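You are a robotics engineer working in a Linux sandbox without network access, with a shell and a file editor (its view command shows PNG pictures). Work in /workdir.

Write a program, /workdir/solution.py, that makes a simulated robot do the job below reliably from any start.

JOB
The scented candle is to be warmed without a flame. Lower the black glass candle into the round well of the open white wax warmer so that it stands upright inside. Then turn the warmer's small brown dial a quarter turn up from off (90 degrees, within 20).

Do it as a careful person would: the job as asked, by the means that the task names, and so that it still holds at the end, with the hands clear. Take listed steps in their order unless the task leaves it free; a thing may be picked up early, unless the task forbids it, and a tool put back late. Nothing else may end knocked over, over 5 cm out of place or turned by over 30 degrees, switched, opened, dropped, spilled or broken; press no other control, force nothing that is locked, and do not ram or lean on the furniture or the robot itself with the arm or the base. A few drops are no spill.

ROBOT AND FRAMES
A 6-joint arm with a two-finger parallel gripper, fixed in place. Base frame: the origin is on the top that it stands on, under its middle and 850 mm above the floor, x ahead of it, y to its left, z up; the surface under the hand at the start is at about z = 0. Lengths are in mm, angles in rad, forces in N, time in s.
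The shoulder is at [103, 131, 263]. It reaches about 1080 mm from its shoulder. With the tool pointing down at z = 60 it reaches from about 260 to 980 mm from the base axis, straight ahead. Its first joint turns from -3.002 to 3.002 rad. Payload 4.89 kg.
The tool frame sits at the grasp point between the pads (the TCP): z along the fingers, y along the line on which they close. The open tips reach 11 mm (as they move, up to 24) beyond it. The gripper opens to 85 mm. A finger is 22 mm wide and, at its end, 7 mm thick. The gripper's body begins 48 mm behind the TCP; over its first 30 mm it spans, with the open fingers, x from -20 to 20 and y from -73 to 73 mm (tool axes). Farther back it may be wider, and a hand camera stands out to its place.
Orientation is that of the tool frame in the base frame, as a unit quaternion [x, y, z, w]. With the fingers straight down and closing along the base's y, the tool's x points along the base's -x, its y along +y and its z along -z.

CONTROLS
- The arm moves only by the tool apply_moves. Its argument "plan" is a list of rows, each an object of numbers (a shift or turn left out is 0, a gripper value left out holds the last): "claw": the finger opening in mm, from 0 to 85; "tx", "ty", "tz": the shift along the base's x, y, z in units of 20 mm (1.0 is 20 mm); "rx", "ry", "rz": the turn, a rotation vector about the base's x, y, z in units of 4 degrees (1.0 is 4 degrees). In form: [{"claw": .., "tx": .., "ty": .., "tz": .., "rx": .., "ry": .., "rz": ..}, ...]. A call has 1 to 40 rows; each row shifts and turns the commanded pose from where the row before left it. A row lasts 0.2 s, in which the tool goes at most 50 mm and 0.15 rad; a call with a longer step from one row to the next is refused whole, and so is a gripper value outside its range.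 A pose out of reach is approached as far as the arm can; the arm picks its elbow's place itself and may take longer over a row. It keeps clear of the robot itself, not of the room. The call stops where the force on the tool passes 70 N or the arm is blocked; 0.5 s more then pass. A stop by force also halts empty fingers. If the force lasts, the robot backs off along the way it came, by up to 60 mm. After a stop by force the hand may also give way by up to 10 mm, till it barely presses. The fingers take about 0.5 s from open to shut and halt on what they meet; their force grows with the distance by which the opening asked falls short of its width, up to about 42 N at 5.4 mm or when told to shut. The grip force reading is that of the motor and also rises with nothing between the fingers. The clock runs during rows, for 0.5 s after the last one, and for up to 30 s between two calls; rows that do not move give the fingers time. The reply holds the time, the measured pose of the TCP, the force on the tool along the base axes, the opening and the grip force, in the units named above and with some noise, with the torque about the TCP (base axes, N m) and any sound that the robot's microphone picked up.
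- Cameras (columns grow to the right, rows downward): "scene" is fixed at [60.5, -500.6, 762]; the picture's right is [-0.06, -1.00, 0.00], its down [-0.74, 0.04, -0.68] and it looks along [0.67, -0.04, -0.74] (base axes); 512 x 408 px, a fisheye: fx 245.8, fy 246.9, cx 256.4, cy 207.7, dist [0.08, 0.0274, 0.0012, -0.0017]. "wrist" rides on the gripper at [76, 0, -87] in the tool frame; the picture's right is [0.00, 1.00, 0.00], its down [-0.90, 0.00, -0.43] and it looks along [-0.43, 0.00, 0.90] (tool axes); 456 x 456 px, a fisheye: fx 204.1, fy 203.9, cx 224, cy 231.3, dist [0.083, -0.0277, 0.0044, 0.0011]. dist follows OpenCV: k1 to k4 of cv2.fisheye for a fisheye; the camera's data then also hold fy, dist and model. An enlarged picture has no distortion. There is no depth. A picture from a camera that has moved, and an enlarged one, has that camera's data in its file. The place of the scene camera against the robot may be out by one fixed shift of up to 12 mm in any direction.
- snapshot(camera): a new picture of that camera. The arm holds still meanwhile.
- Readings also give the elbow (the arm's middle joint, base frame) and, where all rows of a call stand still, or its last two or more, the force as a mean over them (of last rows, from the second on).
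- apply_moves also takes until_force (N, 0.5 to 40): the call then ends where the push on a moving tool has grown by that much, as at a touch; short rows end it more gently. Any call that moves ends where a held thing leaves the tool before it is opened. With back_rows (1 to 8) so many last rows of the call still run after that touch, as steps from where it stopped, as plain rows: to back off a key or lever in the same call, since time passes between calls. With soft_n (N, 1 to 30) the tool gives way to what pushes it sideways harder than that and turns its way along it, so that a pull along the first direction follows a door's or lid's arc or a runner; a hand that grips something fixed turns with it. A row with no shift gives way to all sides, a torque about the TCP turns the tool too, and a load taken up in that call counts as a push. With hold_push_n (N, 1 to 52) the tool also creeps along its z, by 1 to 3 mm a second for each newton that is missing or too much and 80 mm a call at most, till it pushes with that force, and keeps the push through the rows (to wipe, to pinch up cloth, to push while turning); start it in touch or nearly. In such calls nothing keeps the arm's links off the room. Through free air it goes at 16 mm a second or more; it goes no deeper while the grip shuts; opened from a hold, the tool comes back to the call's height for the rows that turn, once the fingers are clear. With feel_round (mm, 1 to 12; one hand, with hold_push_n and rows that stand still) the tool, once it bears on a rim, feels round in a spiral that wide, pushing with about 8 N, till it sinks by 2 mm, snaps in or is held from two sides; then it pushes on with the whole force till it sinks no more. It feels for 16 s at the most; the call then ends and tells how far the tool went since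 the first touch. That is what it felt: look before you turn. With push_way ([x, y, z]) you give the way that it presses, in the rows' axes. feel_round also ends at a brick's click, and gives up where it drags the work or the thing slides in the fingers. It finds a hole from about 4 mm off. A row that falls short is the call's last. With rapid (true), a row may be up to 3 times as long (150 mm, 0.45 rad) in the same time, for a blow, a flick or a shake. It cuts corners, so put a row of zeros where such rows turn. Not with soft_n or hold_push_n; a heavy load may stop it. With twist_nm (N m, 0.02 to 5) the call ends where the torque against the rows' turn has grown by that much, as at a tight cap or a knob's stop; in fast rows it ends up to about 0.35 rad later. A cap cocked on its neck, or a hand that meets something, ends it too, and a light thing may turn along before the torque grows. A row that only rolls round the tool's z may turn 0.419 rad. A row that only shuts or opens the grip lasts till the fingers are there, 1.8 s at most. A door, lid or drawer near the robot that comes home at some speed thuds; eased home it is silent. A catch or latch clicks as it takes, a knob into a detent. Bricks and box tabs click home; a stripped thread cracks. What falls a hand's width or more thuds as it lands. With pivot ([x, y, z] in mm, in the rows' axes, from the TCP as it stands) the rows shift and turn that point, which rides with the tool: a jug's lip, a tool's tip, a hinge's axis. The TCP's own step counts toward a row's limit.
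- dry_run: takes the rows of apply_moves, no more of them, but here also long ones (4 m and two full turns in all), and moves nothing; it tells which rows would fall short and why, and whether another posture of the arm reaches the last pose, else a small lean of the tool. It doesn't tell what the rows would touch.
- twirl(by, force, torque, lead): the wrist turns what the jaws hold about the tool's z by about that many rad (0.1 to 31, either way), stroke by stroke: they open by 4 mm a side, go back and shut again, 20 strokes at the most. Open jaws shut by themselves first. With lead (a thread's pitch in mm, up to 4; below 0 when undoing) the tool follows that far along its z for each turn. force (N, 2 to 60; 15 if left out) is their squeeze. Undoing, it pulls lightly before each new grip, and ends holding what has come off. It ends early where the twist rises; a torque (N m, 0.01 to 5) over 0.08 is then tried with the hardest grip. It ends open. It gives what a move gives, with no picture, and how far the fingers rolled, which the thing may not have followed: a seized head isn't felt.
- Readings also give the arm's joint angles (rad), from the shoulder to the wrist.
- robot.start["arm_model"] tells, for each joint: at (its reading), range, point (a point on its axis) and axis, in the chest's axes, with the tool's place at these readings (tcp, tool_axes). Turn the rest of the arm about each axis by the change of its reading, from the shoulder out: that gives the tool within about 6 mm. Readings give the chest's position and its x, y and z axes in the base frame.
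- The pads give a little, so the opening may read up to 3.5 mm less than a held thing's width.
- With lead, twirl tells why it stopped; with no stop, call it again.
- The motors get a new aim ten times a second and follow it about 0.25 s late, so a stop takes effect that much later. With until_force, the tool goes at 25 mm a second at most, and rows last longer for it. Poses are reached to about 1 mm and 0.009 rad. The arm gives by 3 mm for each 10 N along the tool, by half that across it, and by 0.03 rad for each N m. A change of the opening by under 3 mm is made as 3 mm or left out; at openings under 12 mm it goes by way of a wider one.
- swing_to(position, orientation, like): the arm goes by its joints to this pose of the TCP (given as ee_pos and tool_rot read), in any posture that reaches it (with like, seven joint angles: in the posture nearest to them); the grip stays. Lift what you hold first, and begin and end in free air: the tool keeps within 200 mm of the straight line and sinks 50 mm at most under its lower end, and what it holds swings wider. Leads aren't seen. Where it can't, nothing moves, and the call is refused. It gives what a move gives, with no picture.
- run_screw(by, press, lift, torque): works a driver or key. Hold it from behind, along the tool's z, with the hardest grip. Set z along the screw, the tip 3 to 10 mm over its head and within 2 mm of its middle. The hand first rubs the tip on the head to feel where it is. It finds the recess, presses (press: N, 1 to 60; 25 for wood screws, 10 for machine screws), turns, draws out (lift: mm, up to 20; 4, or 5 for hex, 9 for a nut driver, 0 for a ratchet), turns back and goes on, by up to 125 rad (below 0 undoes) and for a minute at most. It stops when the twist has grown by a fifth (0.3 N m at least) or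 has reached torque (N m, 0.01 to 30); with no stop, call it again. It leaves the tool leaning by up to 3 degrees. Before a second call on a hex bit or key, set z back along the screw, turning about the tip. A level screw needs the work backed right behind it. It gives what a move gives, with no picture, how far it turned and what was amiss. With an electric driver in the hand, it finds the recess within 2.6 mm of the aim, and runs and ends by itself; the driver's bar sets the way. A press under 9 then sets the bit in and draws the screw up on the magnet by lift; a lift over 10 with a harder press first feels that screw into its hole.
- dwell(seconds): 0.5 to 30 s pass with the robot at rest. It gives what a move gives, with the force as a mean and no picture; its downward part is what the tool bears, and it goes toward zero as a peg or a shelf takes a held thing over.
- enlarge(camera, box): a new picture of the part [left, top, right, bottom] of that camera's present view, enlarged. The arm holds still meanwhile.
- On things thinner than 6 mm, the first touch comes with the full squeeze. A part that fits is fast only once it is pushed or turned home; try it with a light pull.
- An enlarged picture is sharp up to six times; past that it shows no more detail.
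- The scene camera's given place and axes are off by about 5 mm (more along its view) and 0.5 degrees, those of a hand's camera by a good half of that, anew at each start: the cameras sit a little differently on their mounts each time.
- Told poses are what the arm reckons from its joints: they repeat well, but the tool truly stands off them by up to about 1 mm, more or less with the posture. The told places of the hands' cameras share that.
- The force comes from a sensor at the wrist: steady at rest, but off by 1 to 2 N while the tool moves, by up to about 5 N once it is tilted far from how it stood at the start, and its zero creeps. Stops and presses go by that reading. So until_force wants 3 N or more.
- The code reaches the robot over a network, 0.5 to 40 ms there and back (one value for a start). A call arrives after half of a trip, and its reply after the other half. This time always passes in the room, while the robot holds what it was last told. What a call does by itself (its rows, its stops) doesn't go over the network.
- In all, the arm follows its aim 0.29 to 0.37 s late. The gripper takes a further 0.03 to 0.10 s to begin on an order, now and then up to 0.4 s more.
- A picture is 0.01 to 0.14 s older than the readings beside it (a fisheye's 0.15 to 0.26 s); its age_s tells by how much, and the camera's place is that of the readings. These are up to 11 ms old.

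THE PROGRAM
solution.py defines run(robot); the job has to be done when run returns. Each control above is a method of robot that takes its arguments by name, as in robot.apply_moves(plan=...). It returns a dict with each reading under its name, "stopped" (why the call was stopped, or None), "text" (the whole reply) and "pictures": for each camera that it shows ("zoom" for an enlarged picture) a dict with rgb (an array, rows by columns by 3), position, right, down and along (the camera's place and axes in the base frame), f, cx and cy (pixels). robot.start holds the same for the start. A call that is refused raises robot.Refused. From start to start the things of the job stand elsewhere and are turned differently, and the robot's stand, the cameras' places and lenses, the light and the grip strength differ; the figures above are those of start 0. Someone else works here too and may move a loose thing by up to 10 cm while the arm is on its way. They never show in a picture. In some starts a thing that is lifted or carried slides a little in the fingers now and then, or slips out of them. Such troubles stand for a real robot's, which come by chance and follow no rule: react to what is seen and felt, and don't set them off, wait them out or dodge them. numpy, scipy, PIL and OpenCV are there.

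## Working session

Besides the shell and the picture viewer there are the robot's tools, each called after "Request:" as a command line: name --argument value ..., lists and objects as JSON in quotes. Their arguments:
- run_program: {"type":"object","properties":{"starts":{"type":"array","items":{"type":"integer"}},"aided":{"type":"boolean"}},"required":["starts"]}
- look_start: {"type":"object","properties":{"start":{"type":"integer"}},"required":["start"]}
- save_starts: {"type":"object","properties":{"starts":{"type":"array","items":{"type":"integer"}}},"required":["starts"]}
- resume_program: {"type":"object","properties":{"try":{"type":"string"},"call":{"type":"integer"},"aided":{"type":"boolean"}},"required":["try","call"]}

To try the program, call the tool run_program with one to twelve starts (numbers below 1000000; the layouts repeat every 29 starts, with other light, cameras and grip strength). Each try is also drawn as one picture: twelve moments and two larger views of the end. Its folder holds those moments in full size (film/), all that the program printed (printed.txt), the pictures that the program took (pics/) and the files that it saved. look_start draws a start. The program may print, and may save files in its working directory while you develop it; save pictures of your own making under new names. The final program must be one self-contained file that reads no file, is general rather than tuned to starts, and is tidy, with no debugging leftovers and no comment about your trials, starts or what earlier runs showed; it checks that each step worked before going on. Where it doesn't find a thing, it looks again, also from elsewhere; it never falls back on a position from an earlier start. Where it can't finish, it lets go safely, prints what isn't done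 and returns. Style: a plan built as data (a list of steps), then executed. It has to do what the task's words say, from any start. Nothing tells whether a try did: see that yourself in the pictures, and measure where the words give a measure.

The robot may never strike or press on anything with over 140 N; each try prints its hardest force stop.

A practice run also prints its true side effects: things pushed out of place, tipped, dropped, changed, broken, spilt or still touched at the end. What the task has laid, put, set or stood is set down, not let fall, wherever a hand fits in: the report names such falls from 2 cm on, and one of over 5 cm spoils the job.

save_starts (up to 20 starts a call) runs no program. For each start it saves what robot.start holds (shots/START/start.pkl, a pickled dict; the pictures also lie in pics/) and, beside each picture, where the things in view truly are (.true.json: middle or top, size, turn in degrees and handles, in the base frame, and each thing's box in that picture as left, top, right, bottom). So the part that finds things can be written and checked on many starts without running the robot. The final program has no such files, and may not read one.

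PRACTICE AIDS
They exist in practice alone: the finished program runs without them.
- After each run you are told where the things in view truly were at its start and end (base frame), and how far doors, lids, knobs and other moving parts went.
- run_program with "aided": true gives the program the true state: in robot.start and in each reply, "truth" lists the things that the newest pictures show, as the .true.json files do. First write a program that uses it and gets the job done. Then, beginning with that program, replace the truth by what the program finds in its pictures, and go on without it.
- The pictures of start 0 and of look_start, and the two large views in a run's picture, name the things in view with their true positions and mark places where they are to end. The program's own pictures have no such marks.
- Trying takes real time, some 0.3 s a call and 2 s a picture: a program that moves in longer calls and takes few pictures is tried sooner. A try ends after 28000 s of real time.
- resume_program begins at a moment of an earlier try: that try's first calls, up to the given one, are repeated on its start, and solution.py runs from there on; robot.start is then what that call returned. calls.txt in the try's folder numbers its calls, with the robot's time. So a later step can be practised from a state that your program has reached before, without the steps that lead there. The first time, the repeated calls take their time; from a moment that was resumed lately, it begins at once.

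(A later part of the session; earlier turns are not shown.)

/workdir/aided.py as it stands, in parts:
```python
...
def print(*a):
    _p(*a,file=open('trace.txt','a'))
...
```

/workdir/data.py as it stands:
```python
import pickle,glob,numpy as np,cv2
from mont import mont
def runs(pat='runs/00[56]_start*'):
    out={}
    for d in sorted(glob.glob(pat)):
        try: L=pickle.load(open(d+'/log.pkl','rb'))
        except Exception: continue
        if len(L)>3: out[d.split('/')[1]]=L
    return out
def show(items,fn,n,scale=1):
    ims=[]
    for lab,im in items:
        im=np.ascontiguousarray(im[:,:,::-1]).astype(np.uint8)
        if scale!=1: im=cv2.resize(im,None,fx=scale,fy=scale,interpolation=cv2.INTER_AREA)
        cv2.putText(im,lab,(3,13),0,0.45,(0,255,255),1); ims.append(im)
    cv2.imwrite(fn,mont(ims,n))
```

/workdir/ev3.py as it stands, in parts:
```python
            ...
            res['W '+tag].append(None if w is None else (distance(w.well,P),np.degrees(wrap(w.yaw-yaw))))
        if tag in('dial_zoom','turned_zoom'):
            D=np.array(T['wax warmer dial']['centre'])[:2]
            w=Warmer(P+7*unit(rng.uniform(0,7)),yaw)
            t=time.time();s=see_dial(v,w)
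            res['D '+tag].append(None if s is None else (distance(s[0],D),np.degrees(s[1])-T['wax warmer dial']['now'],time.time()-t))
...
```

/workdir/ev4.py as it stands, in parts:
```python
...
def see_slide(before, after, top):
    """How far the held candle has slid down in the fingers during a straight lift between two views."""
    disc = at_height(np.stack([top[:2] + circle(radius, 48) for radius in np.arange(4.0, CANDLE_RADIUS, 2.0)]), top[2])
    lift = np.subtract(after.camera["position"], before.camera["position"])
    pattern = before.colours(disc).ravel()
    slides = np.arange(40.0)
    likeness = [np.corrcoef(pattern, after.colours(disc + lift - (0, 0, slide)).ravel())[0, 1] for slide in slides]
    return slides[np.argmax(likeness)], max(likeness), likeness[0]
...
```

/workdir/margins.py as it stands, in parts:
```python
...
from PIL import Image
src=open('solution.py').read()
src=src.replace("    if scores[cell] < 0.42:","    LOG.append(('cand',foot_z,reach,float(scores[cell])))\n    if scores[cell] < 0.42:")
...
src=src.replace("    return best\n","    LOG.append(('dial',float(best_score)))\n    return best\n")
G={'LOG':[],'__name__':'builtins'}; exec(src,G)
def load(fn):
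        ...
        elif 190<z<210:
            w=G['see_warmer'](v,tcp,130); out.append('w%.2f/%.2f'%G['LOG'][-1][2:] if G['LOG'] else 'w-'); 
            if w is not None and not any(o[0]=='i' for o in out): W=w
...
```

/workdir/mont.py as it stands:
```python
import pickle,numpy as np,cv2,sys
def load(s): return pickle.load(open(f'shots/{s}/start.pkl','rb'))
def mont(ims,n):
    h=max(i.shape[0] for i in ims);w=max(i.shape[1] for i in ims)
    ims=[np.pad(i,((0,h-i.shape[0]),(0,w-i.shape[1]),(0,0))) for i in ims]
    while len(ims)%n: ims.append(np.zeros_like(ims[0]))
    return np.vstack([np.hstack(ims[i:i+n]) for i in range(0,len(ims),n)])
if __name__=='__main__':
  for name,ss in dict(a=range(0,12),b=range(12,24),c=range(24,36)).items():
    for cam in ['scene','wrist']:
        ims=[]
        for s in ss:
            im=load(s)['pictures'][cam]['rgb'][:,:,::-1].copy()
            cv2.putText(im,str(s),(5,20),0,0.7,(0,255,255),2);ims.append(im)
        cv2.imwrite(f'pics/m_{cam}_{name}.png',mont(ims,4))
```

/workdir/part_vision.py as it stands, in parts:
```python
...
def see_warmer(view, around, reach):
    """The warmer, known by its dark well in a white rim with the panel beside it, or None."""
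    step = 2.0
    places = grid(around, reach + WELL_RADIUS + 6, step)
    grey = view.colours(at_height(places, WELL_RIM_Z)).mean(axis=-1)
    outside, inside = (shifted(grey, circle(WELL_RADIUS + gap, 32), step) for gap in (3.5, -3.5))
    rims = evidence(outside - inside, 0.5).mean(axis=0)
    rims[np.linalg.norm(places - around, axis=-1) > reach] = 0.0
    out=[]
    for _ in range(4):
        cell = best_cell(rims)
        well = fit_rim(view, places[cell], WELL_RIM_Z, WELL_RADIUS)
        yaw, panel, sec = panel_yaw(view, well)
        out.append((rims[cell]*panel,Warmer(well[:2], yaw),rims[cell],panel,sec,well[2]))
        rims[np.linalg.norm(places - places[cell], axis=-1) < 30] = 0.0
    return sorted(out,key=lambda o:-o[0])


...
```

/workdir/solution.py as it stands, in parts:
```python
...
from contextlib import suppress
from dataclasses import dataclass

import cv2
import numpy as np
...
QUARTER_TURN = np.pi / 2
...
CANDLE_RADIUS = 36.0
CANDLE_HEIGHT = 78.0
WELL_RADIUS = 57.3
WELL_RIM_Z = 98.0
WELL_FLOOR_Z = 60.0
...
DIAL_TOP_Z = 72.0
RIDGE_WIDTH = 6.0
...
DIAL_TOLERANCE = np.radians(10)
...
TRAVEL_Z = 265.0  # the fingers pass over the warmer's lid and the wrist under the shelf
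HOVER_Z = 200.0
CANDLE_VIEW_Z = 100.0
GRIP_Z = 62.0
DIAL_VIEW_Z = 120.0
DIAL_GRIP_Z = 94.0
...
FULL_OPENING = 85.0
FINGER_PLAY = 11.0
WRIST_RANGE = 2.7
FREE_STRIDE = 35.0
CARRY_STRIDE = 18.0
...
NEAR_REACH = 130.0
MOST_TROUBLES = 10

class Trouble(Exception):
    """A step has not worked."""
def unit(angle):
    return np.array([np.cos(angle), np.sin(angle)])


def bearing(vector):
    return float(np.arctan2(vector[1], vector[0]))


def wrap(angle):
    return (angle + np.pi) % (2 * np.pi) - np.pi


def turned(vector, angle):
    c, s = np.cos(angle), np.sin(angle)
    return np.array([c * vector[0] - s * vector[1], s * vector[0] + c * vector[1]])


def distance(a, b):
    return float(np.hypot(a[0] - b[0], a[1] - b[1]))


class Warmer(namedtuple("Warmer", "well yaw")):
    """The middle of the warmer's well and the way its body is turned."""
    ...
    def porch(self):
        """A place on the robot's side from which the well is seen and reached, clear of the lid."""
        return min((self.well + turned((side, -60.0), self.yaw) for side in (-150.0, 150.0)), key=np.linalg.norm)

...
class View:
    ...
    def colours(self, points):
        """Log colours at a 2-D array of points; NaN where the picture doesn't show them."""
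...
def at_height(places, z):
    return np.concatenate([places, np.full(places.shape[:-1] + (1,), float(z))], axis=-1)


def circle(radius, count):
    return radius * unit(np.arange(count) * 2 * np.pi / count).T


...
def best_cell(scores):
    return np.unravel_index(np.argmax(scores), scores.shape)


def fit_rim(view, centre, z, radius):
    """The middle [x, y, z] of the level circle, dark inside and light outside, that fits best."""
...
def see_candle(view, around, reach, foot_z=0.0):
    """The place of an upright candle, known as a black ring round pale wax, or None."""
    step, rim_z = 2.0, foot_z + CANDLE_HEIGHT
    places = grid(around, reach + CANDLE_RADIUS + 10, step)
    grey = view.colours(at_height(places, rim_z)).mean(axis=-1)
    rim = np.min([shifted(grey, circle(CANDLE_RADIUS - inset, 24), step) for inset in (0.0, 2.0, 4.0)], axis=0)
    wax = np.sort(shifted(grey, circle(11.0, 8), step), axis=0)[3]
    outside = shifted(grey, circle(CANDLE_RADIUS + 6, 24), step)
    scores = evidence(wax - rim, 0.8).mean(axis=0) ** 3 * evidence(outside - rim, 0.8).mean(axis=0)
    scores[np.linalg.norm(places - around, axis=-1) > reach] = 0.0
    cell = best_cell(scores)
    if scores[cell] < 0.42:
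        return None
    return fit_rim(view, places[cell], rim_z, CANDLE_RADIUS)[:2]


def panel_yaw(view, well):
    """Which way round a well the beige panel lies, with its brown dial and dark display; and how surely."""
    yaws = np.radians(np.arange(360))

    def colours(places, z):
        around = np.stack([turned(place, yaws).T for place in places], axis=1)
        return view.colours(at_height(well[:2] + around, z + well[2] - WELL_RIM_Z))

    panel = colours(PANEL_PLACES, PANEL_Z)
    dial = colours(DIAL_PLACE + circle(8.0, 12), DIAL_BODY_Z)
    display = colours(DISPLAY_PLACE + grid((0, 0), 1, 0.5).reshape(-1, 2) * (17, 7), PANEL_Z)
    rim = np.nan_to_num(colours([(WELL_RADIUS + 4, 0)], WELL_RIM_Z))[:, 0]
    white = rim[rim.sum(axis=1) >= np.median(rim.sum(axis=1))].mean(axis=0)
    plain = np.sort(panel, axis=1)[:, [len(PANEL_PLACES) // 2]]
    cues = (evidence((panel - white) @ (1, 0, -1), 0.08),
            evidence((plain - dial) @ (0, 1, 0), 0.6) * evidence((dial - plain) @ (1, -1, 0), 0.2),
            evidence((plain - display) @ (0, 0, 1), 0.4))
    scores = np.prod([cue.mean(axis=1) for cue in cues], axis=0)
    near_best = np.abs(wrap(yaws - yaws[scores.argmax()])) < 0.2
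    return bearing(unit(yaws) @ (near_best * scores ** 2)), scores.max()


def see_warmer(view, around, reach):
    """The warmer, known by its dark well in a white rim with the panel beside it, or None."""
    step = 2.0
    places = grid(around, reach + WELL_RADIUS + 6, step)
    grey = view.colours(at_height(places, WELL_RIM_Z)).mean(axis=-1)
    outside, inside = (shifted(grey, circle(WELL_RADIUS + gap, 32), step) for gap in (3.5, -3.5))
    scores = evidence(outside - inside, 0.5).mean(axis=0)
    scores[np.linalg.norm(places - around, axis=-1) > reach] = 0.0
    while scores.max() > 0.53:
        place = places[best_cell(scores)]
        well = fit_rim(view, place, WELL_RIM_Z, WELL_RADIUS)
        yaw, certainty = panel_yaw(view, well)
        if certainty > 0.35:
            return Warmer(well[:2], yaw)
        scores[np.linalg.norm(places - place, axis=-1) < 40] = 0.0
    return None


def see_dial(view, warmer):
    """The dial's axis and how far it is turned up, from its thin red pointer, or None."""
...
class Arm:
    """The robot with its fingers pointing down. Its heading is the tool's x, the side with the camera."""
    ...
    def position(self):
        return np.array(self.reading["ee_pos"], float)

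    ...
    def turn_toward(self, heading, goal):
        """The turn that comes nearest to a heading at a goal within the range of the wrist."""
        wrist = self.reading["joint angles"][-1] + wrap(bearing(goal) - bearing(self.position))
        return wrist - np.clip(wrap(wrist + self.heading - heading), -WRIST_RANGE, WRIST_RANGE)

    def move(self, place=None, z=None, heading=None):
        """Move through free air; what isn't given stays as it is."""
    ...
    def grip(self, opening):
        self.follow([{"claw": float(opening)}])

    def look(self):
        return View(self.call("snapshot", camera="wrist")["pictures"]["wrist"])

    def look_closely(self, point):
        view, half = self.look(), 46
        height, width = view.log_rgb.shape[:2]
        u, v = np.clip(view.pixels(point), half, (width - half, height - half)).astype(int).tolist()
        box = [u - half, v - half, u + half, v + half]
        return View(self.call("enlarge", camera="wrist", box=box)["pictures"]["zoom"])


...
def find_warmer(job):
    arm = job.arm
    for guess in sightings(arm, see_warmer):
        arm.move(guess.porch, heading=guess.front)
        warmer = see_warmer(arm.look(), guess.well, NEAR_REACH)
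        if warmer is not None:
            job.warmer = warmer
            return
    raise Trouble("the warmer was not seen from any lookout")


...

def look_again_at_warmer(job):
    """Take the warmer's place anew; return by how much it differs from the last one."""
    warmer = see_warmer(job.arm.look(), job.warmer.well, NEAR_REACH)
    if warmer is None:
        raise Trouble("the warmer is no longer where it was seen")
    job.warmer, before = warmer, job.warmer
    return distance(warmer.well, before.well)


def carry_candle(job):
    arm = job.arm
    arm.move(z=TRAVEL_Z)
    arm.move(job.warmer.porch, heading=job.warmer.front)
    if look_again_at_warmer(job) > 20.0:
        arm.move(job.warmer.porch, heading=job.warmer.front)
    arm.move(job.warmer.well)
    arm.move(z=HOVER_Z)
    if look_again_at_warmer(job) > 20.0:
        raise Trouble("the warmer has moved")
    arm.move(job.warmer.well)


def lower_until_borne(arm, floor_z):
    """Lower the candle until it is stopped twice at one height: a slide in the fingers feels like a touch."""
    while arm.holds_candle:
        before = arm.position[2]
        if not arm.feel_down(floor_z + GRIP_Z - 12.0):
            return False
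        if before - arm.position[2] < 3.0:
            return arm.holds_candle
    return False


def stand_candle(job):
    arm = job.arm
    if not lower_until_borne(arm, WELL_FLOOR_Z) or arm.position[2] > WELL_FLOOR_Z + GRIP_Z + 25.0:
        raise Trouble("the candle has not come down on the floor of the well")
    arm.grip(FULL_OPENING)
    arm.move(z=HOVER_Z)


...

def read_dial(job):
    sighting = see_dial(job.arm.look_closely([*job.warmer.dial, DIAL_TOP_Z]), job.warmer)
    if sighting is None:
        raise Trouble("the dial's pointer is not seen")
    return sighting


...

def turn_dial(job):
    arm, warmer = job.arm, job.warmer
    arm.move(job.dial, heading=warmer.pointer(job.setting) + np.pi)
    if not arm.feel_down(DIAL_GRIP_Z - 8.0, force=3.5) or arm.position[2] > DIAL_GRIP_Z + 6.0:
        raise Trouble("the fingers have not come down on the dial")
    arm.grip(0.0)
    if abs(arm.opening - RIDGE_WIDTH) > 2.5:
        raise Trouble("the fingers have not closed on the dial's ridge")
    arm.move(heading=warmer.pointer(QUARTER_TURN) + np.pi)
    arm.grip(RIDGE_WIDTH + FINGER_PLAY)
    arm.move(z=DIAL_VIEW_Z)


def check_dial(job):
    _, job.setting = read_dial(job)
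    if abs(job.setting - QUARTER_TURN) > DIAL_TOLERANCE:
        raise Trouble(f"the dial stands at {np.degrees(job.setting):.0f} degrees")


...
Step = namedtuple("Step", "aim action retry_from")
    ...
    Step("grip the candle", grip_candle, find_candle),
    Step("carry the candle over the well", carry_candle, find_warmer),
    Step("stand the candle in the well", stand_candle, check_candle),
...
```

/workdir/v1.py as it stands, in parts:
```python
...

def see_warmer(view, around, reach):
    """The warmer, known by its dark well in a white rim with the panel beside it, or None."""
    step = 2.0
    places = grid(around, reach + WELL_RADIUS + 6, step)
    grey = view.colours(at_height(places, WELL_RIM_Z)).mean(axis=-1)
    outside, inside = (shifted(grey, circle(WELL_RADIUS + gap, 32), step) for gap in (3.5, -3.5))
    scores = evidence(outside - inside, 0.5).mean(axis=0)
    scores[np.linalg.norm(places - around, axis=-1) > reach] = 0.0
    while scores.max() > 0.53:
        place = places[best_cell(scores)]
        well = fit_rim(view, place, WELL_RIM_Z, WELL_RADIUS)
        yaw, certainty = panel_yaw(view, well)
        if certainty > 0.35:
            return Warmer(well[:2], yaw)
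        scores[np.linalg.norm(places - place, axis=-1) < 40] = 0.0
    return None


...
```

View /workdir/pics/glare.png

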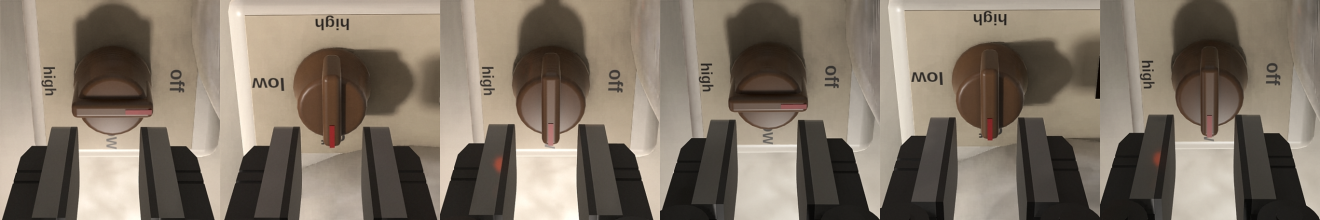

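```bash
cd /workdir; python - <<'EOF'
s=open('solution.py').read()
def rep(a,b):
    global s
    assert s.count(a)==1,(s.count(a),a)
    s=s.replace(a,b)
rep("from dataclasses import dataclass\n","from dataclasses import dataclass\nfrom itertools import islice\n")
rep("GRIP_Z = 62.0\nDIAL_VIEW_Z = 120.0","GRIP_Z = 57.0  # the whole pads on the glass, with their tips still above the rim of the well\nDIAL_VIEW_Z = 135.0")
rep("FINGER_PLAY = 11.0\n","FINGER_PLAY = 11.0\nMOST_SLIDE = 14.0\n")
rep("MOST_TROUBLES = 10","MOST_TROUBLES = 15")
rep('''    while scores.max() > 0.53:
        place = places[best_cell(scores)]
        well = fit_rim(view, place, WELL_RIM_Z, WELL_RADIUS)
        yaw, certainty = panel_yaw(view, well)
        if certainty > 0.35:
            return Warmer(well[:2], yaw)
        scores[np.linalg.norm(places - place, axis=-1) < 40] = 0.0
''','''    for _ in range(4):
        cell = best_cell(scores)
        well = fit_rim(view, places[cell], WELL_RIM_Z, WELL_RADIUS)
        yaw, certainty = panel_yaw(view, well)
        if scores[cell] > 0.45 and scores[cell] * certainty > 0.3:
            return Warmer(well[:2], yaw)
        scores[np.linalg.norm(places - places[cell], axis=-1) < 40] = 0.0
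''')
rep('''def panel_yaw(''','''def see_slide(before, after, candle):
    """How far the candle has slid down in the fingers during a straight lift between two views."""
    top = at_height(np.stack([candle + circle(radius, 48) for radius in np.arange(4, CANDLE_RADIUS, 2)]), CANDLE_HEIGHT)
    lift = np.subtract(after.camera["position"], before.camera["position"])
    pattern = before.colours(top).ravel()
    likeness = [np.corrcoef(pattern, after.colours(top + lift - (0, 0, slide)).ravel())[0, 1] for slide in range(40)]
    return int(np.argmax(likeness))


def panel_yaw(''')
rep('''def look_again_at_warmer(job):''','''def lift_candle(job):
    arm = job.arm
    gripped = arm.look()
    arm.move(z=TRAVEL_Z)
    if see_slide(gripped, arm.look(), job.candle) > MOST_SLIDE:
        raise Trouble("the candle has slid toward the fingertips")


def look_again_at_warmer(job):''')
rep('''    arm = job.arm
    arm.move(z=TRAVEL_Z)
    arm.move(job.warmer.porch, heading=job.warmer.front)
''','''    arm = job.arm
    arm.move(job.warmer.porch, heading=job.warmer.front)
''')
rep("arm.position[2] > WELL_FLOOR_Z + GRIP_Z + 25.0","arm.position[2] > WELL_RIM_Z + GRIP_Z - 5.0")
a=s.index("def read_dial(job):"); b=s.index("def turn_dial(job):")
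s=s[:a]+'''def dial_sightings(job):
    """(Heading, axis, setting) from one heading after another, since glare can wash the pointer out."""
    arm, warmer = job.arm, job.warmer
    for turn in (QUARTER_TURN, 0.0, QUARTER_TURN / 2):
        arm.move(heading=warmer.front - turn)
        found = see_dial(arm.look_closely([*warmer.dial, DIAL_TOP_Z]), warmer)
        if found is not None:
            yield (arm.heading, *found)


def find_dial(job):
    """Fit the dial's axis to two sightings: the camera's own small error turns with the hand and drops out."""
    arm, warmer = job.arm, job.warmer
    arm.move(warmer.dial)
    arm.grip(RIDGE_WIDTH + FINGER_PLAY)
    arm.move(z=DIAL_VIEW_Z, heading=warmer.front - QUARTER_TURN)
    seen = list(islice(dial_sightings(job), 2))
    if not seen:
        raise Trouble("the dial's pointer is not seen")
    headings, axes, settings = zip(*seen)
    terms = [(1.0, np.exp(1j * heading)) for heading in headings] + [(0.0, 0.15)]
    axis, _ = np.linalg.lstsq(np.array(terms), [complex(*place) for place in axes] + [0.0], rcond=None)[0]
    job.dial, job.setting = np.array([axis.real, axis.imag]), settings[-1]


'''+s[b:]
rep('''    _, job.setting = read_dial(job)
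    if abs(job.setting - QUARTER_TURN) > DIAL_TOLERANCE:
        raise Trouble(f"the dial stands at {np.degrees(job.setting):.0f} degrees")
''','''    for _, _, job.setting in dial_sightings(job):
        if abs(job.setting - QUARTER_TURN) < DIAL_TOLERANCE:
            return
    raise Trouble("the pointer is not seen there")
''')
rep('''    Step("carry the''','''    Step("lift the candle", lift_candle, find_candle),
    Step("carry the''')
open('solution.py','w').write(s)
EOF
python ev3.py | grep -E "^W|^D"
cat > ev6.py <<'EOF'
from data import *
src=open('solution.py').read().replace("        cell = best_cell(scores)\n        if scores[cell] > best_score","        cell = best_cell(scores); LOG.append((np.degrees(setting),scores[cell]))\n        if scores[cell] > best_score")
G={'LOG':[],'__name__':'builtins'}; exec(src,G)
o=[]
for k,L in runs().items():
    for e in L:
        if e['tag'] in('dial_zoom','turned_zoom'):
            T=e['T'];G['LOG'].clear()
            G['see_dial'](G['View'](e['pic']),G['Warmer'](np.array(T['wax pot']['top'])[:2],np.radians(T['wax pot']['yaw'])))
            a=np.array(G['LOG']);far=np.abs(a[:,0]-T['wax warmer dial']['now'])>45
            o.append('%.2f/%.2f'%(a[:,1].max(),a[far,1].max()))
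print(*o)
EOF
python ev6.py
cat > tracewrap.txt <<'EOF'


_run = run
def run(robot):
    out = open('trace.txt', 'w')
    orig = Arm.call
    def call(self, control, **a):
        r = orig(self, control, **a)
        if control == 'apply_moves':
            print(r['time'], len(a['plan']), a.get('until_force', ''), r['ee_pos'], r['force'], r['gripper_width'], r['gripper_force'], (r['stopped'] or '')[:50], file=out, flush=True)
        return r
    Arm.call = call
    o2 = see_slide
    def ss(*a):
        v = o2(*a); print('slide', v, file=out, flush=True); return v
    globals()['see_slide'] = ss
    _run(robot)
EOF
cp solution.py v2.py; cat v2.py tracewrap.txt > solution.py
```

```text
W L2 none 13 ok 4 min [9.3 0.1] med [16.6  1. ] max [35.   2.4]
W L1 none 0 ok 17 min [ 1.  -1.1] med [ 2.6 -0.4] max [6.8 1.8]
W W none 0 ok 17 min [ 1.  -2.4] med [ 2.4 -0.7] max [6.7 1. ]
W near none 0 ok 17 min [ 0.6 -1.4] med [ 2.7 -0.3] max [5.3 0.2]
W c260 none 15 ok 2 min [3.2 1.5] med [6.5 2.1] max [9.8 2.7]
W Wc none 7 ok 7 min [ 1.1 -1.9] med [ 2.4 -1. ] max [6.9 0.8]
W over none 0 ok 14 min [ 0.8 -1.1] med [2.7 0.1] max [5.1 0.6]
W after none 0 ok 14 min [ 0.3 -2.8] med [2.6 0. ] max [4.5 1.1]
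D dial_zoom none 0 ok 14 min [ 0.5 -2.   0.5] med [1.5 0.  0.5] max [4.1 2.  0.6]
D turned_zoom none 0 ok 14 min [ 0.3 -0.4  0.5] med [1.7 0.  0.5] max [4.2 2.4 0.6]
1.03/0.29 0.93/0.26 0.96/0.27 0.90/0.25 0.98/0.27 0.89/0.24 0.98/0.27 0.21/0.06 0.92/0.25 0.24/0.12 1.01/0.29 0.97/0.26 1.13/0.30 1.09/0.28 0.93/0.26 0.41/0.11 1.10/0.30 0.30/0.08 0.89/0.24 0.46/0.13 1.15/0.32 1.07/0.29 1.04/0.29 0.97/0.25 1.05/0.29 0.98/0.26 1.25/0.33 1.03/0.27
```

Request:
run_program --starts '[7,8,2]'

```text
start 7: the program ran to its end; ended at 102 s after 58 calls; force stops 0; side effects: none; picture: runs/010_start7/film.png
truly, at the start (base frame, mm): scented candle middle [217.0, -255.0, 39.0], turned 162.0 degrees; wax warmer dial middle [718.0, -227.0, 61.0], turned to 0.0 degrees (shut 0.0, open 180.0); uv steriliser lid middle [402.0, 204.0, 64.0], turned to -0.0 degrees (shut 0.0, open 105.0); uv steriliser start button middle [410.0, 85.0, 43.0], slid to -0.0 (shut 0.0, open 4.0); uv steriliser middle [388.0, 190.0, 29.0], turned -45.0 degrees; nail lamp thirty second button middle [544.0, 11.0, 98.0], slid to -0.0 (shut 0.0, open 4.0); uv steriliser plug middle [607.0, 267.0, 150.0], turned -45.0 degrees; pocket comb middle [315.0, 60.0, 7.0], turned -45.0 degrees; ultrasonic cleaner start button middle [194.0, 304.0, 78.0], slid to -0.0 (shut 0.0, open 4.0); tweezers middle [255.0, 57.0, 8.0], turned -45.0 degrees; grooming tray middle [283.0, 28.0, 6.0], turned -45.0 degrees; tongue scraper middle [255.0, -3.0, 7.0], turned -45.0 degrees; nail lamp middle [583.0, 11.0, 48.0], turned -45.0 degrees; spectacles middle [163.0, 198.0, 13.0], turned -45.0 degrees; ultrasonic cleaner lid middle [201.0, 399.0, 114.0], turned to -0.0 degrees (shut 0.0, open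 105.0); nail polish bottle middle [364.0, -81.0, 38.0], turned -45.0 degrees
truly, at the end (base frame, mm): scented candle middle [770.0, -137.0, 99.0], turned 144.0 degrees; wax warmer dial middle [718.0, -229.0, 61.0], turned to 91.0 degrees (shut 0.0, open 180.0); brush soap bottle pump middle [670.0, -383.0, 171.0], slid to -0.0 (shut 0.0, open 13.0); wax warmer lid middle [822.0, -83.0, 172.0], turned to 88.0 degrees (shut 0.0, open 88.0); make-up brush middle [755.0, -405.0, 82.0], turned -45.0 degrees; make-up brush middle [795.0, -393.0, 82.0], turned -45.0 degrees; wax warmer middle [749.0, -157.0, 49.0], turned -44.0 degrees; brush soap bottle middle [675.0, -378.0, 73.0], turned -45.0 degrees; make-up brush middle [784.0, -433.0, 82.0], turned -45.0 degrees; soaking cup middle [622.0, -339.0, 35.0], turned -45.0 degrees; nail lamp sixty second button middle [583.0, -29.0, 98.0], slid to -0.0 (shut 0.0, open 4.0); wax warmer plug middle [946.0, -72.0, 150.0], turned -45.0 degrees; brush pot middle [778.0, -410.0, 43.0], turned -45.0 degrees; mouth guard middle [559.0, -240.0, 10.0], turned -45.0 degrees; brush washer start button middle [880.0, -339.0, 37.0], slid to -0.0 (shut 0.0, open 4.0); brush washer middle [897.0, -291.0, 63.0], turned -45.0 degrees
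truly, parts that move: wax warmer dial turns from 0 (shut) to 180 (open) degrees: 0 at the start, 0 to 91 on the way, 91 at the end; uv steriliser lid turns from 0 (shut) to 105 (open) degrees: -0 at the start, -0 to -0 on the way, -0 at the end; uv steriliser start button slides from 0 (shut) to 4 (open) mm: -0 at the start, -0 to -0 on the way, -0 at the end; nail lamp thirty second button slides from 0 (shut) to 4 (open) mm: -0 at the start, -0 to -0 on the way, -0 at the end; ultrasonic cleaner start button slides from 0 (shut) to 4 (open) mm: -0 at the start, -0 to -0 on the way, -0 at the end; ultrasonic cleaner lid turns from 0 (shut) to 105 (open) degrees: -0 at the start, -0 to -0 on the way, -0 at the end; brush soap bottle pump slides from 0 (shut) to 13 (open) mm: -0 at the start, -0 to -0 on the way, -0 at the end; wax warmer lid turns from 0 (shut) to 88 (open) degrees: 88 at the start, 88 to 88 on the way, 88 at the end
Done: the candle stands in the well and the dial is seen at 92 degrees.

start 8: the program ran to its end; ended at 92 s after 54 calls; force stops 0; side effects: none; picture: runs/010_start8/film.png
truly, at the start (base frame, mm): scented candle middle [383.0, -232.0, 39.0], turned 77.0 degrees; wax pot top [803.0, -198.0, 60.0], turned -60.0 degrees; wax warmer dial middle [727.0, -274.0, 61.0], turned to 0.0 degrees (shut 0.0, open 180.0); brush soap bottle pump middle [706.0, -418.0, 171.0], slid to -0.0 (shut 0.0, open 13.0); serum bottle middle [811.0, -120.0, 655.0], turned -40.0 degrees; toothpaste tube middle [725.0, -30.0, 675.0], turned -50.0 degrees; day cream jar middle [686.0, 26.0, 624.0], turned -45.0 degrees; cotton pad pack middle [783.0, -68.0, 675.0], turned -45.0 degrees; nail lamp sixty second button middle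 [619.0, -64.0, 98.0], slid to -0.0 (shut 0.0, open 4.0); wax warmer lid middle [866.0, -162.0, 172.0], turned to 88.0 degrees (shut 0.0, open 88.0); clay mask tube middle [627.0, 66.0, 660.0], turned 141.0 degrees; nail lamp thirty second button middle [579.0, -24.0, 98.0], slid to -0.0 (shut 0.0, open 4.0); nail polish bottle middle [520.0, -237.0, 38.0], turned -25.0 degrees; nail polish bottle middle [495.0, -212.0, 38.0], turned -35.0 degrees; mouthwash bottle middle [869.0, -167.0, 700.0], turned 140.0 degrees; mouth guard middle [594.0, -276.0, 10.0], turned -45.0 degrees
truly, at the end (base frame, mm): scented candle middle [802.0, -199.0, 99.0], turned 71.0 degrees; wax pot top [803.0, -198.0, 60.0], turned -60.0 degrees; wax warmer dial middle [727.0, -274.0, 61.0], turned to 89.7 degrees (shut 0.0, open 180.0); brush soap bottle pump middle [706.0, -418.0, 171.0], slid to -0.0 (shut 0.0, open 13.0); wax warmer lid middle [866.0, -162.0, 172.0], turned to 88.0 degrees (shut 0.0, open 88.0); make-up brush middle [790.0, -440.0, 82.0], turned -45.0 degrees; wax warmer middle [777.0, -213.0, 49.0], turned -60.0 degrees; brush soap bottle middle [711.0, -413.0, 73.0], turned -45.0 degrees; make-up brush middle [830.0, -428.0, 82.0], turned -45.0 degrees; soaking cup middle [658.0, -375.0, 35.0], turned -45.0 degrees; make-up brush middle [820.0, -468.0, 82.0], turned -45.0 degrees; mouth guard middle [594.0, -276.0, 10.0], turned -45.0 degrees; nail lamp sixty second button middle [619.0, -64.0, 98.0], slid to -0.0 (shut 0.0, open 4.0); brush pot middle [813.0, -445.0, 43.0], turned -45.0 degrees; mouth guard dish middle [576.0, -293.0, 6.0], turned -45.0 degrees; cleaning tablet middle [575.0, -337.0, 7.0], turned -45.0 degrees
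truly, parts that move: wax warmer dial turns from 0 (shut) to 180 (open) degrees: 0 at the start, 0 to 89.7 on the way, 89.7 at the end; brush soap bottle pump slides from 0 (shut) to 13 (open) mm: -0 at the start, -0 to -0 on the way, -0 at the end; nail lamp sixty second button slides from 0 (shut) to 4 (open) mm: -0 at the start, -0 to -0 on the way, -0 at the end; wax warmer lid turns from 0 (shut) to 88 (open) degrees: 88 at the start, 88 to 88 on the way, 88 at the end; nail lamp thirty second button slides from 0 (shut) to 4 (open) mm: -0 at the start, -0 to -0 on the way, -0 at the end; brush washer start button slides from 0 (shut) to 4 (open) mm: -0 at the start, -0 to -0 on the way, -0 at the end
Done: the candle stands in the well and the dial is seen at 90 degrees.

start 2: the program ran to its end; ended at 341 s after 169 calls; force stops 0; side effects: none; picture: runs/010_start2/film.png
truly, at the start (base frame, mm): scented candle middle [299.0, -310.0, 39.0], turned -64.0 degrees; nail lamp thirty second button middle [544.0, 11.0, 98.0], slid to -0.0 (shut 0.0, open 4.0); day cream jar middle [651.0, 61.0, 624.0], turned -45.0 degrees; nail lamp sixty second button middle [583.0, -29.0, 98.0], slid to -0.0 (shut 0.0, open 4.0); wax warmer lid middle [698.0, -98.0, 172.0], turned to 88.0 degrees (shut 0.0, open 88.0); clay mask tube middle [591.0, 101.0, 660.0], turned 141.0 degrees; cotton buds box middle [536.0, 171.0, 643.0], turned -47.0 degrees; nail lamp middle [583.0, 11.0, 48.0], turned -45.0 degrees; uv steriliser plug middle [607.0, 268.0, 150.0], turned -45.0 degrees; night cream jar middle [476.0, 233.0, 624.0], turned -47.0 degrees; nail lamp plug middle [776.0, 98.0, 150.0], turned -45.0 degrees; toothpaste tube middle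 [690.0, 5.0, 675.0], turned -50.0 degrees; uv steriliser start button middle [410.0, 85.0, 43.0], slid to -0.0 (shut 0.0, open 4.0); uv steriliser lid middle [402.0, 205.0, 64.0], turned to -0.0 degrees (shut 0.0, open 105.0); cotton pad pack middle [748.0, -32.0, 675.0], turned -45.0 degrees; nail tip stand middle [438.0, -56.0, 17.0], turned -45.0 degrees
truly, at the end (base frame, mm): scented candle middle [745.0, -156.0, 99.0], turned 11.0 degrees; wax warmer dial middle [829.0, -220.0, 61.0], turned to 89.5 degrees (shut 0.0, open 180.0); wax warmer lid middle [698.0, -98.0, 172.0], turned to 88.0 degrees (shut 0.0, open 88.0); wax warmer plug middle [946.0, -72.0, 150.0], turned -45.0 degrees; make-up brush middle [795.0, -393.0, 82.0], turned -45.0 degrees; wax warmer middle [762.0, -180.0, 49.0], turned 38.0 degrees; brush soap bottle pump middle [670.0, -383.0, 171.0], slid to -0.0 (shut 0.0, open 13.0); brush washer middle [897.0, -290.0, 63.0], turned -45.0 degrees; make-up brush middle [755.0, -404.0, 82.0], turned -45.0 degrees; wax warmer cord middle [828.0, -68.0, 52.0]; brush washer start button middle [881.0, -338.0, 37.0], slid to -0.0 (shut 0.0, open 4.0); brush washer plug middle [1074.0, -199.0, 150.0], turned -45.0 degrees; make-up brush middle [784.0, -433.0, 82.0], turned -45.0 degrees; brush soap bottle middle [675.0, -378.0, 73.0], turned -45.0 degrees; brush pot middle [778.0, -410.0, 43.0], turned -45.0 degrees; brush washer cord middle [1028.0, -211.0, 29.0]
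truly, parts that move: nail lamp thirty second button slides from 0 (shut) to 4 (open) mm: -0 at the start, -0 to -0 on the way, -0 at the end; nail lamp sixty second button slides from 0 (shut) to 4 (open) mm: -0 at the start, -0 to -0 on the way, -0 at the end; wax warmer lid turns from 0 (shut) to 88 (open) degrees: 88 at the start, 88 to 88 on the way, 88 at the end; uv steriliser start button slides from 0 (shut) to 4 (open) mm: -0 at the start, -0 to -0 on the way, -0 at the end; uv steriliser lid turns from 0 (shut) to 105 (open) degrees: -0 at the start, -0 to -0 on the way, -0 at the end; brush soap bottle pump slides from 0 (shut) to 13 (open) mm: -0 at the start, -0 to -0 on the way, -0 at the end; wax warmer dial turns from 0 (shut) to 180 (open) degrees: 0 at the start, 0 to 89.5 on the way, 89.5 at the end; brush washer start button slides from 0 (shut) to 4 (open) mm: -0 at the start, -0 to -0 on the way, -0 at the end
Could not carry the candle over the well: the warmer is no longer where it was seen.
Could not carry the candle over the well: the warmer is no longer where it was seen.
Could not carry the candle over the well: the warmer is no longer where it was seen.
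Done: the candle stands in the well and the dial is seen at 90 degrees.
```

```bash
cd /workdir; sed -n 12,32p runs/010_start2/trace.txt | cut -c1-130; echo; sed -n 12,30p runs/010_start7/trace.txt | cut -c1-130; python - <<'EOF'
import glob,json,numpy as np,cv2
from PIL import Image
from mont import mont
src=open('v2.py').read().replace("        if scores[cell] > 0.45 and","        LOG.append((np.round(well),round(float(scores[cell]),2),round(float(certainty),2),round(np.degrees(yaw))))\n        if scores[cell] > 0.45 and")
G={'LOG':[],'__name__':'builtins'}; exec(src,G)
def load(fn):
    c=json.load(open(fn[:-4]+'.json')); c={k:(np.array(v) if isinstance(v,list) else v) for k,v in c.items()}; c['rgb']=np.array(Image.open(fn).convert('RGB')); return c
ims=[]
for fn in sorted(glob.glob('runs/010_start2/pics/*_wrist.png')):
    c=load(fn);a=c['along'][:2]/np.linalg.norm(c['along'][:2]); t=c['position'][:2]+76*a; h=np.degrees(np.arctan2(-a[1],-a[0]))%360
    if h>290:
        G['LOG'].clear(); G['see_warmer'](G['View'](c),np.array([744,-156.]),130); print(fn[-13:-10],np.round(t),round(c['position'][2]-87),G['LOG'][0])
        ims.append(cv2.imread(fn))
cv2.imwrite('pics/s2.png',mont(ims[:3],3))
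EOF
```

```text
36.2 5  [297.8, -312.6, 98.4] [0.2, 0.4, -0.3] 85.1 0.1 
39.9 15 5.0 [298.1, -312.4, 56.8] [0.3, -0.1, -0.5] 85.1 0.1 
41.6 1  [298.1, -312.5, 57.1] [0.1, 0.3, 0.1] 70.9 34.9 
45.5 16  [297.2, -312.4, 264.7] [-0.3, 0.2, -3.4] 70.9 35.2 
slide 0
51.2 25  [667.5, -298.1, 264.6] [0.1, 0.0, -3.1] 70.9 34.6 
53.1 5  [667.5, -298.2, 264.8] [0.3, 0.6, -3.0] 70.9 35.3 
54.8 5  [665.6, -297.9, 265.1] [0.4, 1.0, -3.3] 70.9 34.5 
60.5 25  [298.5, -311.9, 265.0] [0.3, 0.1, -3.5] 70.9 34.3 
69.1 40 5.0 [298.2, -312.4, 109.0] [0.4, 0.5, -2.8] 70.9 34.3 
72.7 19 5.0 [298.0, -312.4, 57.0] [-0.4, 0.9, -2.3] 70.9 34.7 stopped in row 15: the force on the tool changed b
73.9 7 5.0 [297.9, -312.5, 56.8] [-0.4, 1.3, -2.4] 70.9 34.2 stopped in row 3: the force on the tool changed by
74.9 1  [297.9, -312.5, 56.9] [0.1, 0.6, -0.3] 82.1 0.0 
77.6 10  [297.8, -311.7, 265.3] [0.3, 0.6, -1.3] 82.1 0.1 
79.1 1  [297.8, -311.7, 265.2] [0.2, 0.6, -1.5] 84.7 0.0 
80.8 5  [298.9, -311.9, 265.0] [-0.1, 0.9, -0.9] 84.7 0.0 
84.7 15  [649.4, -254.9, 265.3] [0.5, 0.3, -1.1] 84.7 0.1 
89.0 17  [666.3, -299.3, 265.0] [-0.1, 0.6, -1.2] 84.7 0.1 
90.6 4  [666.2, -299.2, 265.0] [0.3, -0.2, 0.0] 84.7 0.1 
94.8 17  [650.3, -255.6, 264.7] [0.6, 0.1, -0.3] 84.7 0.0 
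97.9 11  [434.8, -270.0, 264.5] [0.9, 0.6, -1.1] 84.7 0.1 

33.8 5  [217.3, -256.1, 99.8] [0.1, 0.1, 0.2] 85.0 0.1 
37.4 15 5.0 [217.0, -256.5, 57.4] [0.0, 0.4, 0.2] 85.0 0.0 
39.0 1  [217.0, -256.4, 57.7] [-0.8, -0.1, 5.1] 71.0 37.9 
42.9 16  [216.7, -256.4, 265.0] [0.0, 0.4, -2.3] 70.6 36.3 
slide 0
49.4 29  [621.7, -76.2, 264.7] [-0.1, 0.3, -2.3] 70.6 36.9 
52.7 13  [770.2, -138.1, 264.2] [0.1, 0.1, -2.5] 70.6 37.5 
54.9 8  [770.4, -138.2, 200.8] [0.1, 0.1, -2.2] 71.0 38.5 
56.6 5  [769.2, -137.2, 201.1] [0.2, 0.3, -2.4] 71.0 37.6 
61.2 29 5.0 [769.8, -137.0, 136.3] [0.2, 0.1, -2.3] 71.0 38.0 stopped in row 20: the force on the tool changed b
62.3 12 5.0 [769.9, -137.0, 136.3] [0.2, 0.4, -1.9] 71.0 38.1 stopped in row 3: the force on the tool changed by
63.4 1  [769.9, -137.0, 136.3] [0.0, 0.3, 0.0] 84.6 0.0 
65.2 6  [769.4, -136.6, 200.2] [-0.3, 0.3, -0.8] 84.6 0.1 
66.8 5  [769.4, -136.6, 200.1] [-0.1, 0.1, -0.8] 84.6 0.0 
69.1 8  [716.7, -228.6, 199.9] [0.0, 0.7, 0.0] 84.6 0.0 
70.3 1  [716.7, -228.6, 199.9] [0.1, 0.8, -0.1] 17.2 0.0 
75.0 20  [716.9, -228.6, 134.5] [0.0, 0.1, -0.1] 17.2 0.1 
76.6 5  [716.9, -228.6, 134.5] [0.0, 0.2, 0.0] 17.2 0.2 
81.9 20  [716.9, -228.7, 134.0] [-0.1, 0.2, 0.5] 17.2 0.0 
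007 [ 666. -300.] 265 (array([ 746., -158.,  104.]), 0.85, 0.92, 38)
010 [ 667. -300.] 265 (array([ 746., -158.,  104.]), 0.84, 0.93, 38)
056 [ 667. -301.] 264 (array([ 746., -157.,  103.]), 0.85, 0.93, 39)
058 [ 666. -300.] 265 (array([ 746., -158.,  104.]), 0.85, 0.95, 38)
102 [ 667. -301.] 264 (array([ 746., -158.,  103.]), 0.85, 0.95, 39)
104 [ 667. -300.] 265 (array([ 746., -157.,  103.]), 0.84, 0.95, 39)
145 [ 666. -301.] 265 (array([ 746., -158.,  103.]), 0.84, 0.96, 39)
147 [ 666. -300.] 265 (array([ 746., -157.,  102.]), 0.84, 0.93, 39)
189 [ 832. -223.] 134 (array([ 710., -143.,   93.]), 0.47, 0.11, 130)
```

View /workdir/pics/s2.png

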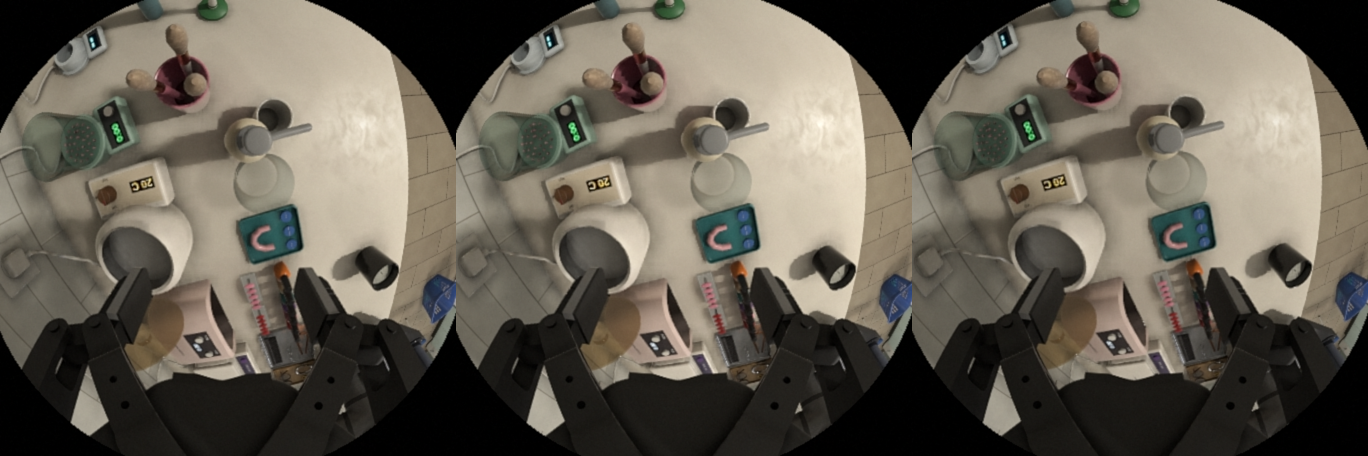

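```bash
cd /workdir; python - <<'EOF'
import pickle,numpy as np
o=[]
for i in range(29):
    s=pickle.load(open(f'shots/{i}/start.pkl','rb')); p=s['ee_pos']; o.append(np.hypot(*p[:2])*np.sin(np.arctan2(p[1],p[0])-s['joint angles'][0]))
print(np.min(o),np.max(o))
s=open('v2.py').read()
def rep(a,b):
    global s
    assert s.count(a)==1,(s.count(a),a)
    s=s.replace(a,b)
rep("WRIST_RANGE = 2.7\n","WRIST_RANGE = 2.95\n")
rep("turned((side, -60.0), self.yaw) for side in (-150.0, 150.0))","turned((side, -25.0), self.yaw) for side in (-155.0, 155.0))")
rep('''        wrist = self.reading["joint angles"][-1] + wrap(bearing(goal) - bearing(self.position))
''','''        shoulder, *_, wrist = self.reading["joint angles"]
        sideways = self.position[:2] @ unit(shoulder + QUARTER_TURN)
        wrist += wrap(bearing(goal) - np.arcsin(min(sideways / np.hypot(*goal[:2]), 1.0)) - shoulder)
''')
a=s.index("def look_again_at_warmer(job):"); b=s.index("def lower_until_borne(")
s=s[:a]+'''def carry_candle(job):
    """Carry the candle to the warmer, which is found anew from beside it and then from above."""
    arm, known = job.arm, job.warmer
    for place in (known.porch, known.porch + 0.3 * (known.porch - known.well)):
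        arm.move(place, heading=known.front)
        warmer = see_warmer(arm.look(), known.well, NEAR_REACH)
        if warmer is not None:
            break
    else:
        raise Trouble("the warmer is no longer where it was seen")
    if distance(warmer.well, known.well) > 15.0:
        arm.move(warmer.porch, heading=warmer.front)
    arm.move(warmer.well, heading=warmer.front)
    arm.move(z=HOVER_Z)
    job.warmer = see_warmer(arm.look(), warmer.well, NEAR_REACH) or warmer
    if distance(job.warmer.well, warmer.well) > 20.0:
        raise Trouble("the warmer has moved")
    arm.move(job.warmer.well)


'''+s[b:]
open('v3.py','w').write(s)
EOF
cat v3.py tracewrap.txt > solution.py
cat > tr.py <<'EOF'
import sys,glob,re,ast
for d in sorted(sum((glob.glob(p) for p in sys.argv[1:]),[])):
    o=[]
    for l in open(d+'/trace.txt'):
        if l.startswith('slide'): o.append('slide'+l.split()[1]); continue
        m=re.match(r'(\S+) (\d+) (\S*) (\[.*?\]) (\[.*?\]) (\S+) (\S+) ?(.*)',l)
        p=ast.literal_eval(m[4])
        if 'held' in m[8]: o.append('LOST@%d,%d,%d'%tuple(p))
        elif m[8]: o.append('t%.0f'%p[2])
        if m[2]=='1' and 66<float(m[6])<76: o.append('grip@%d,%d F%s'%(p[0],p[1],m[7]))
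        if m[2]=='1' and 1<float(m[6])<10: o.append('w'+m[6])
    print(d[9:],*o,'T',m[1])
EOF
```

```text
129.82964381929818 193.775627777413
```

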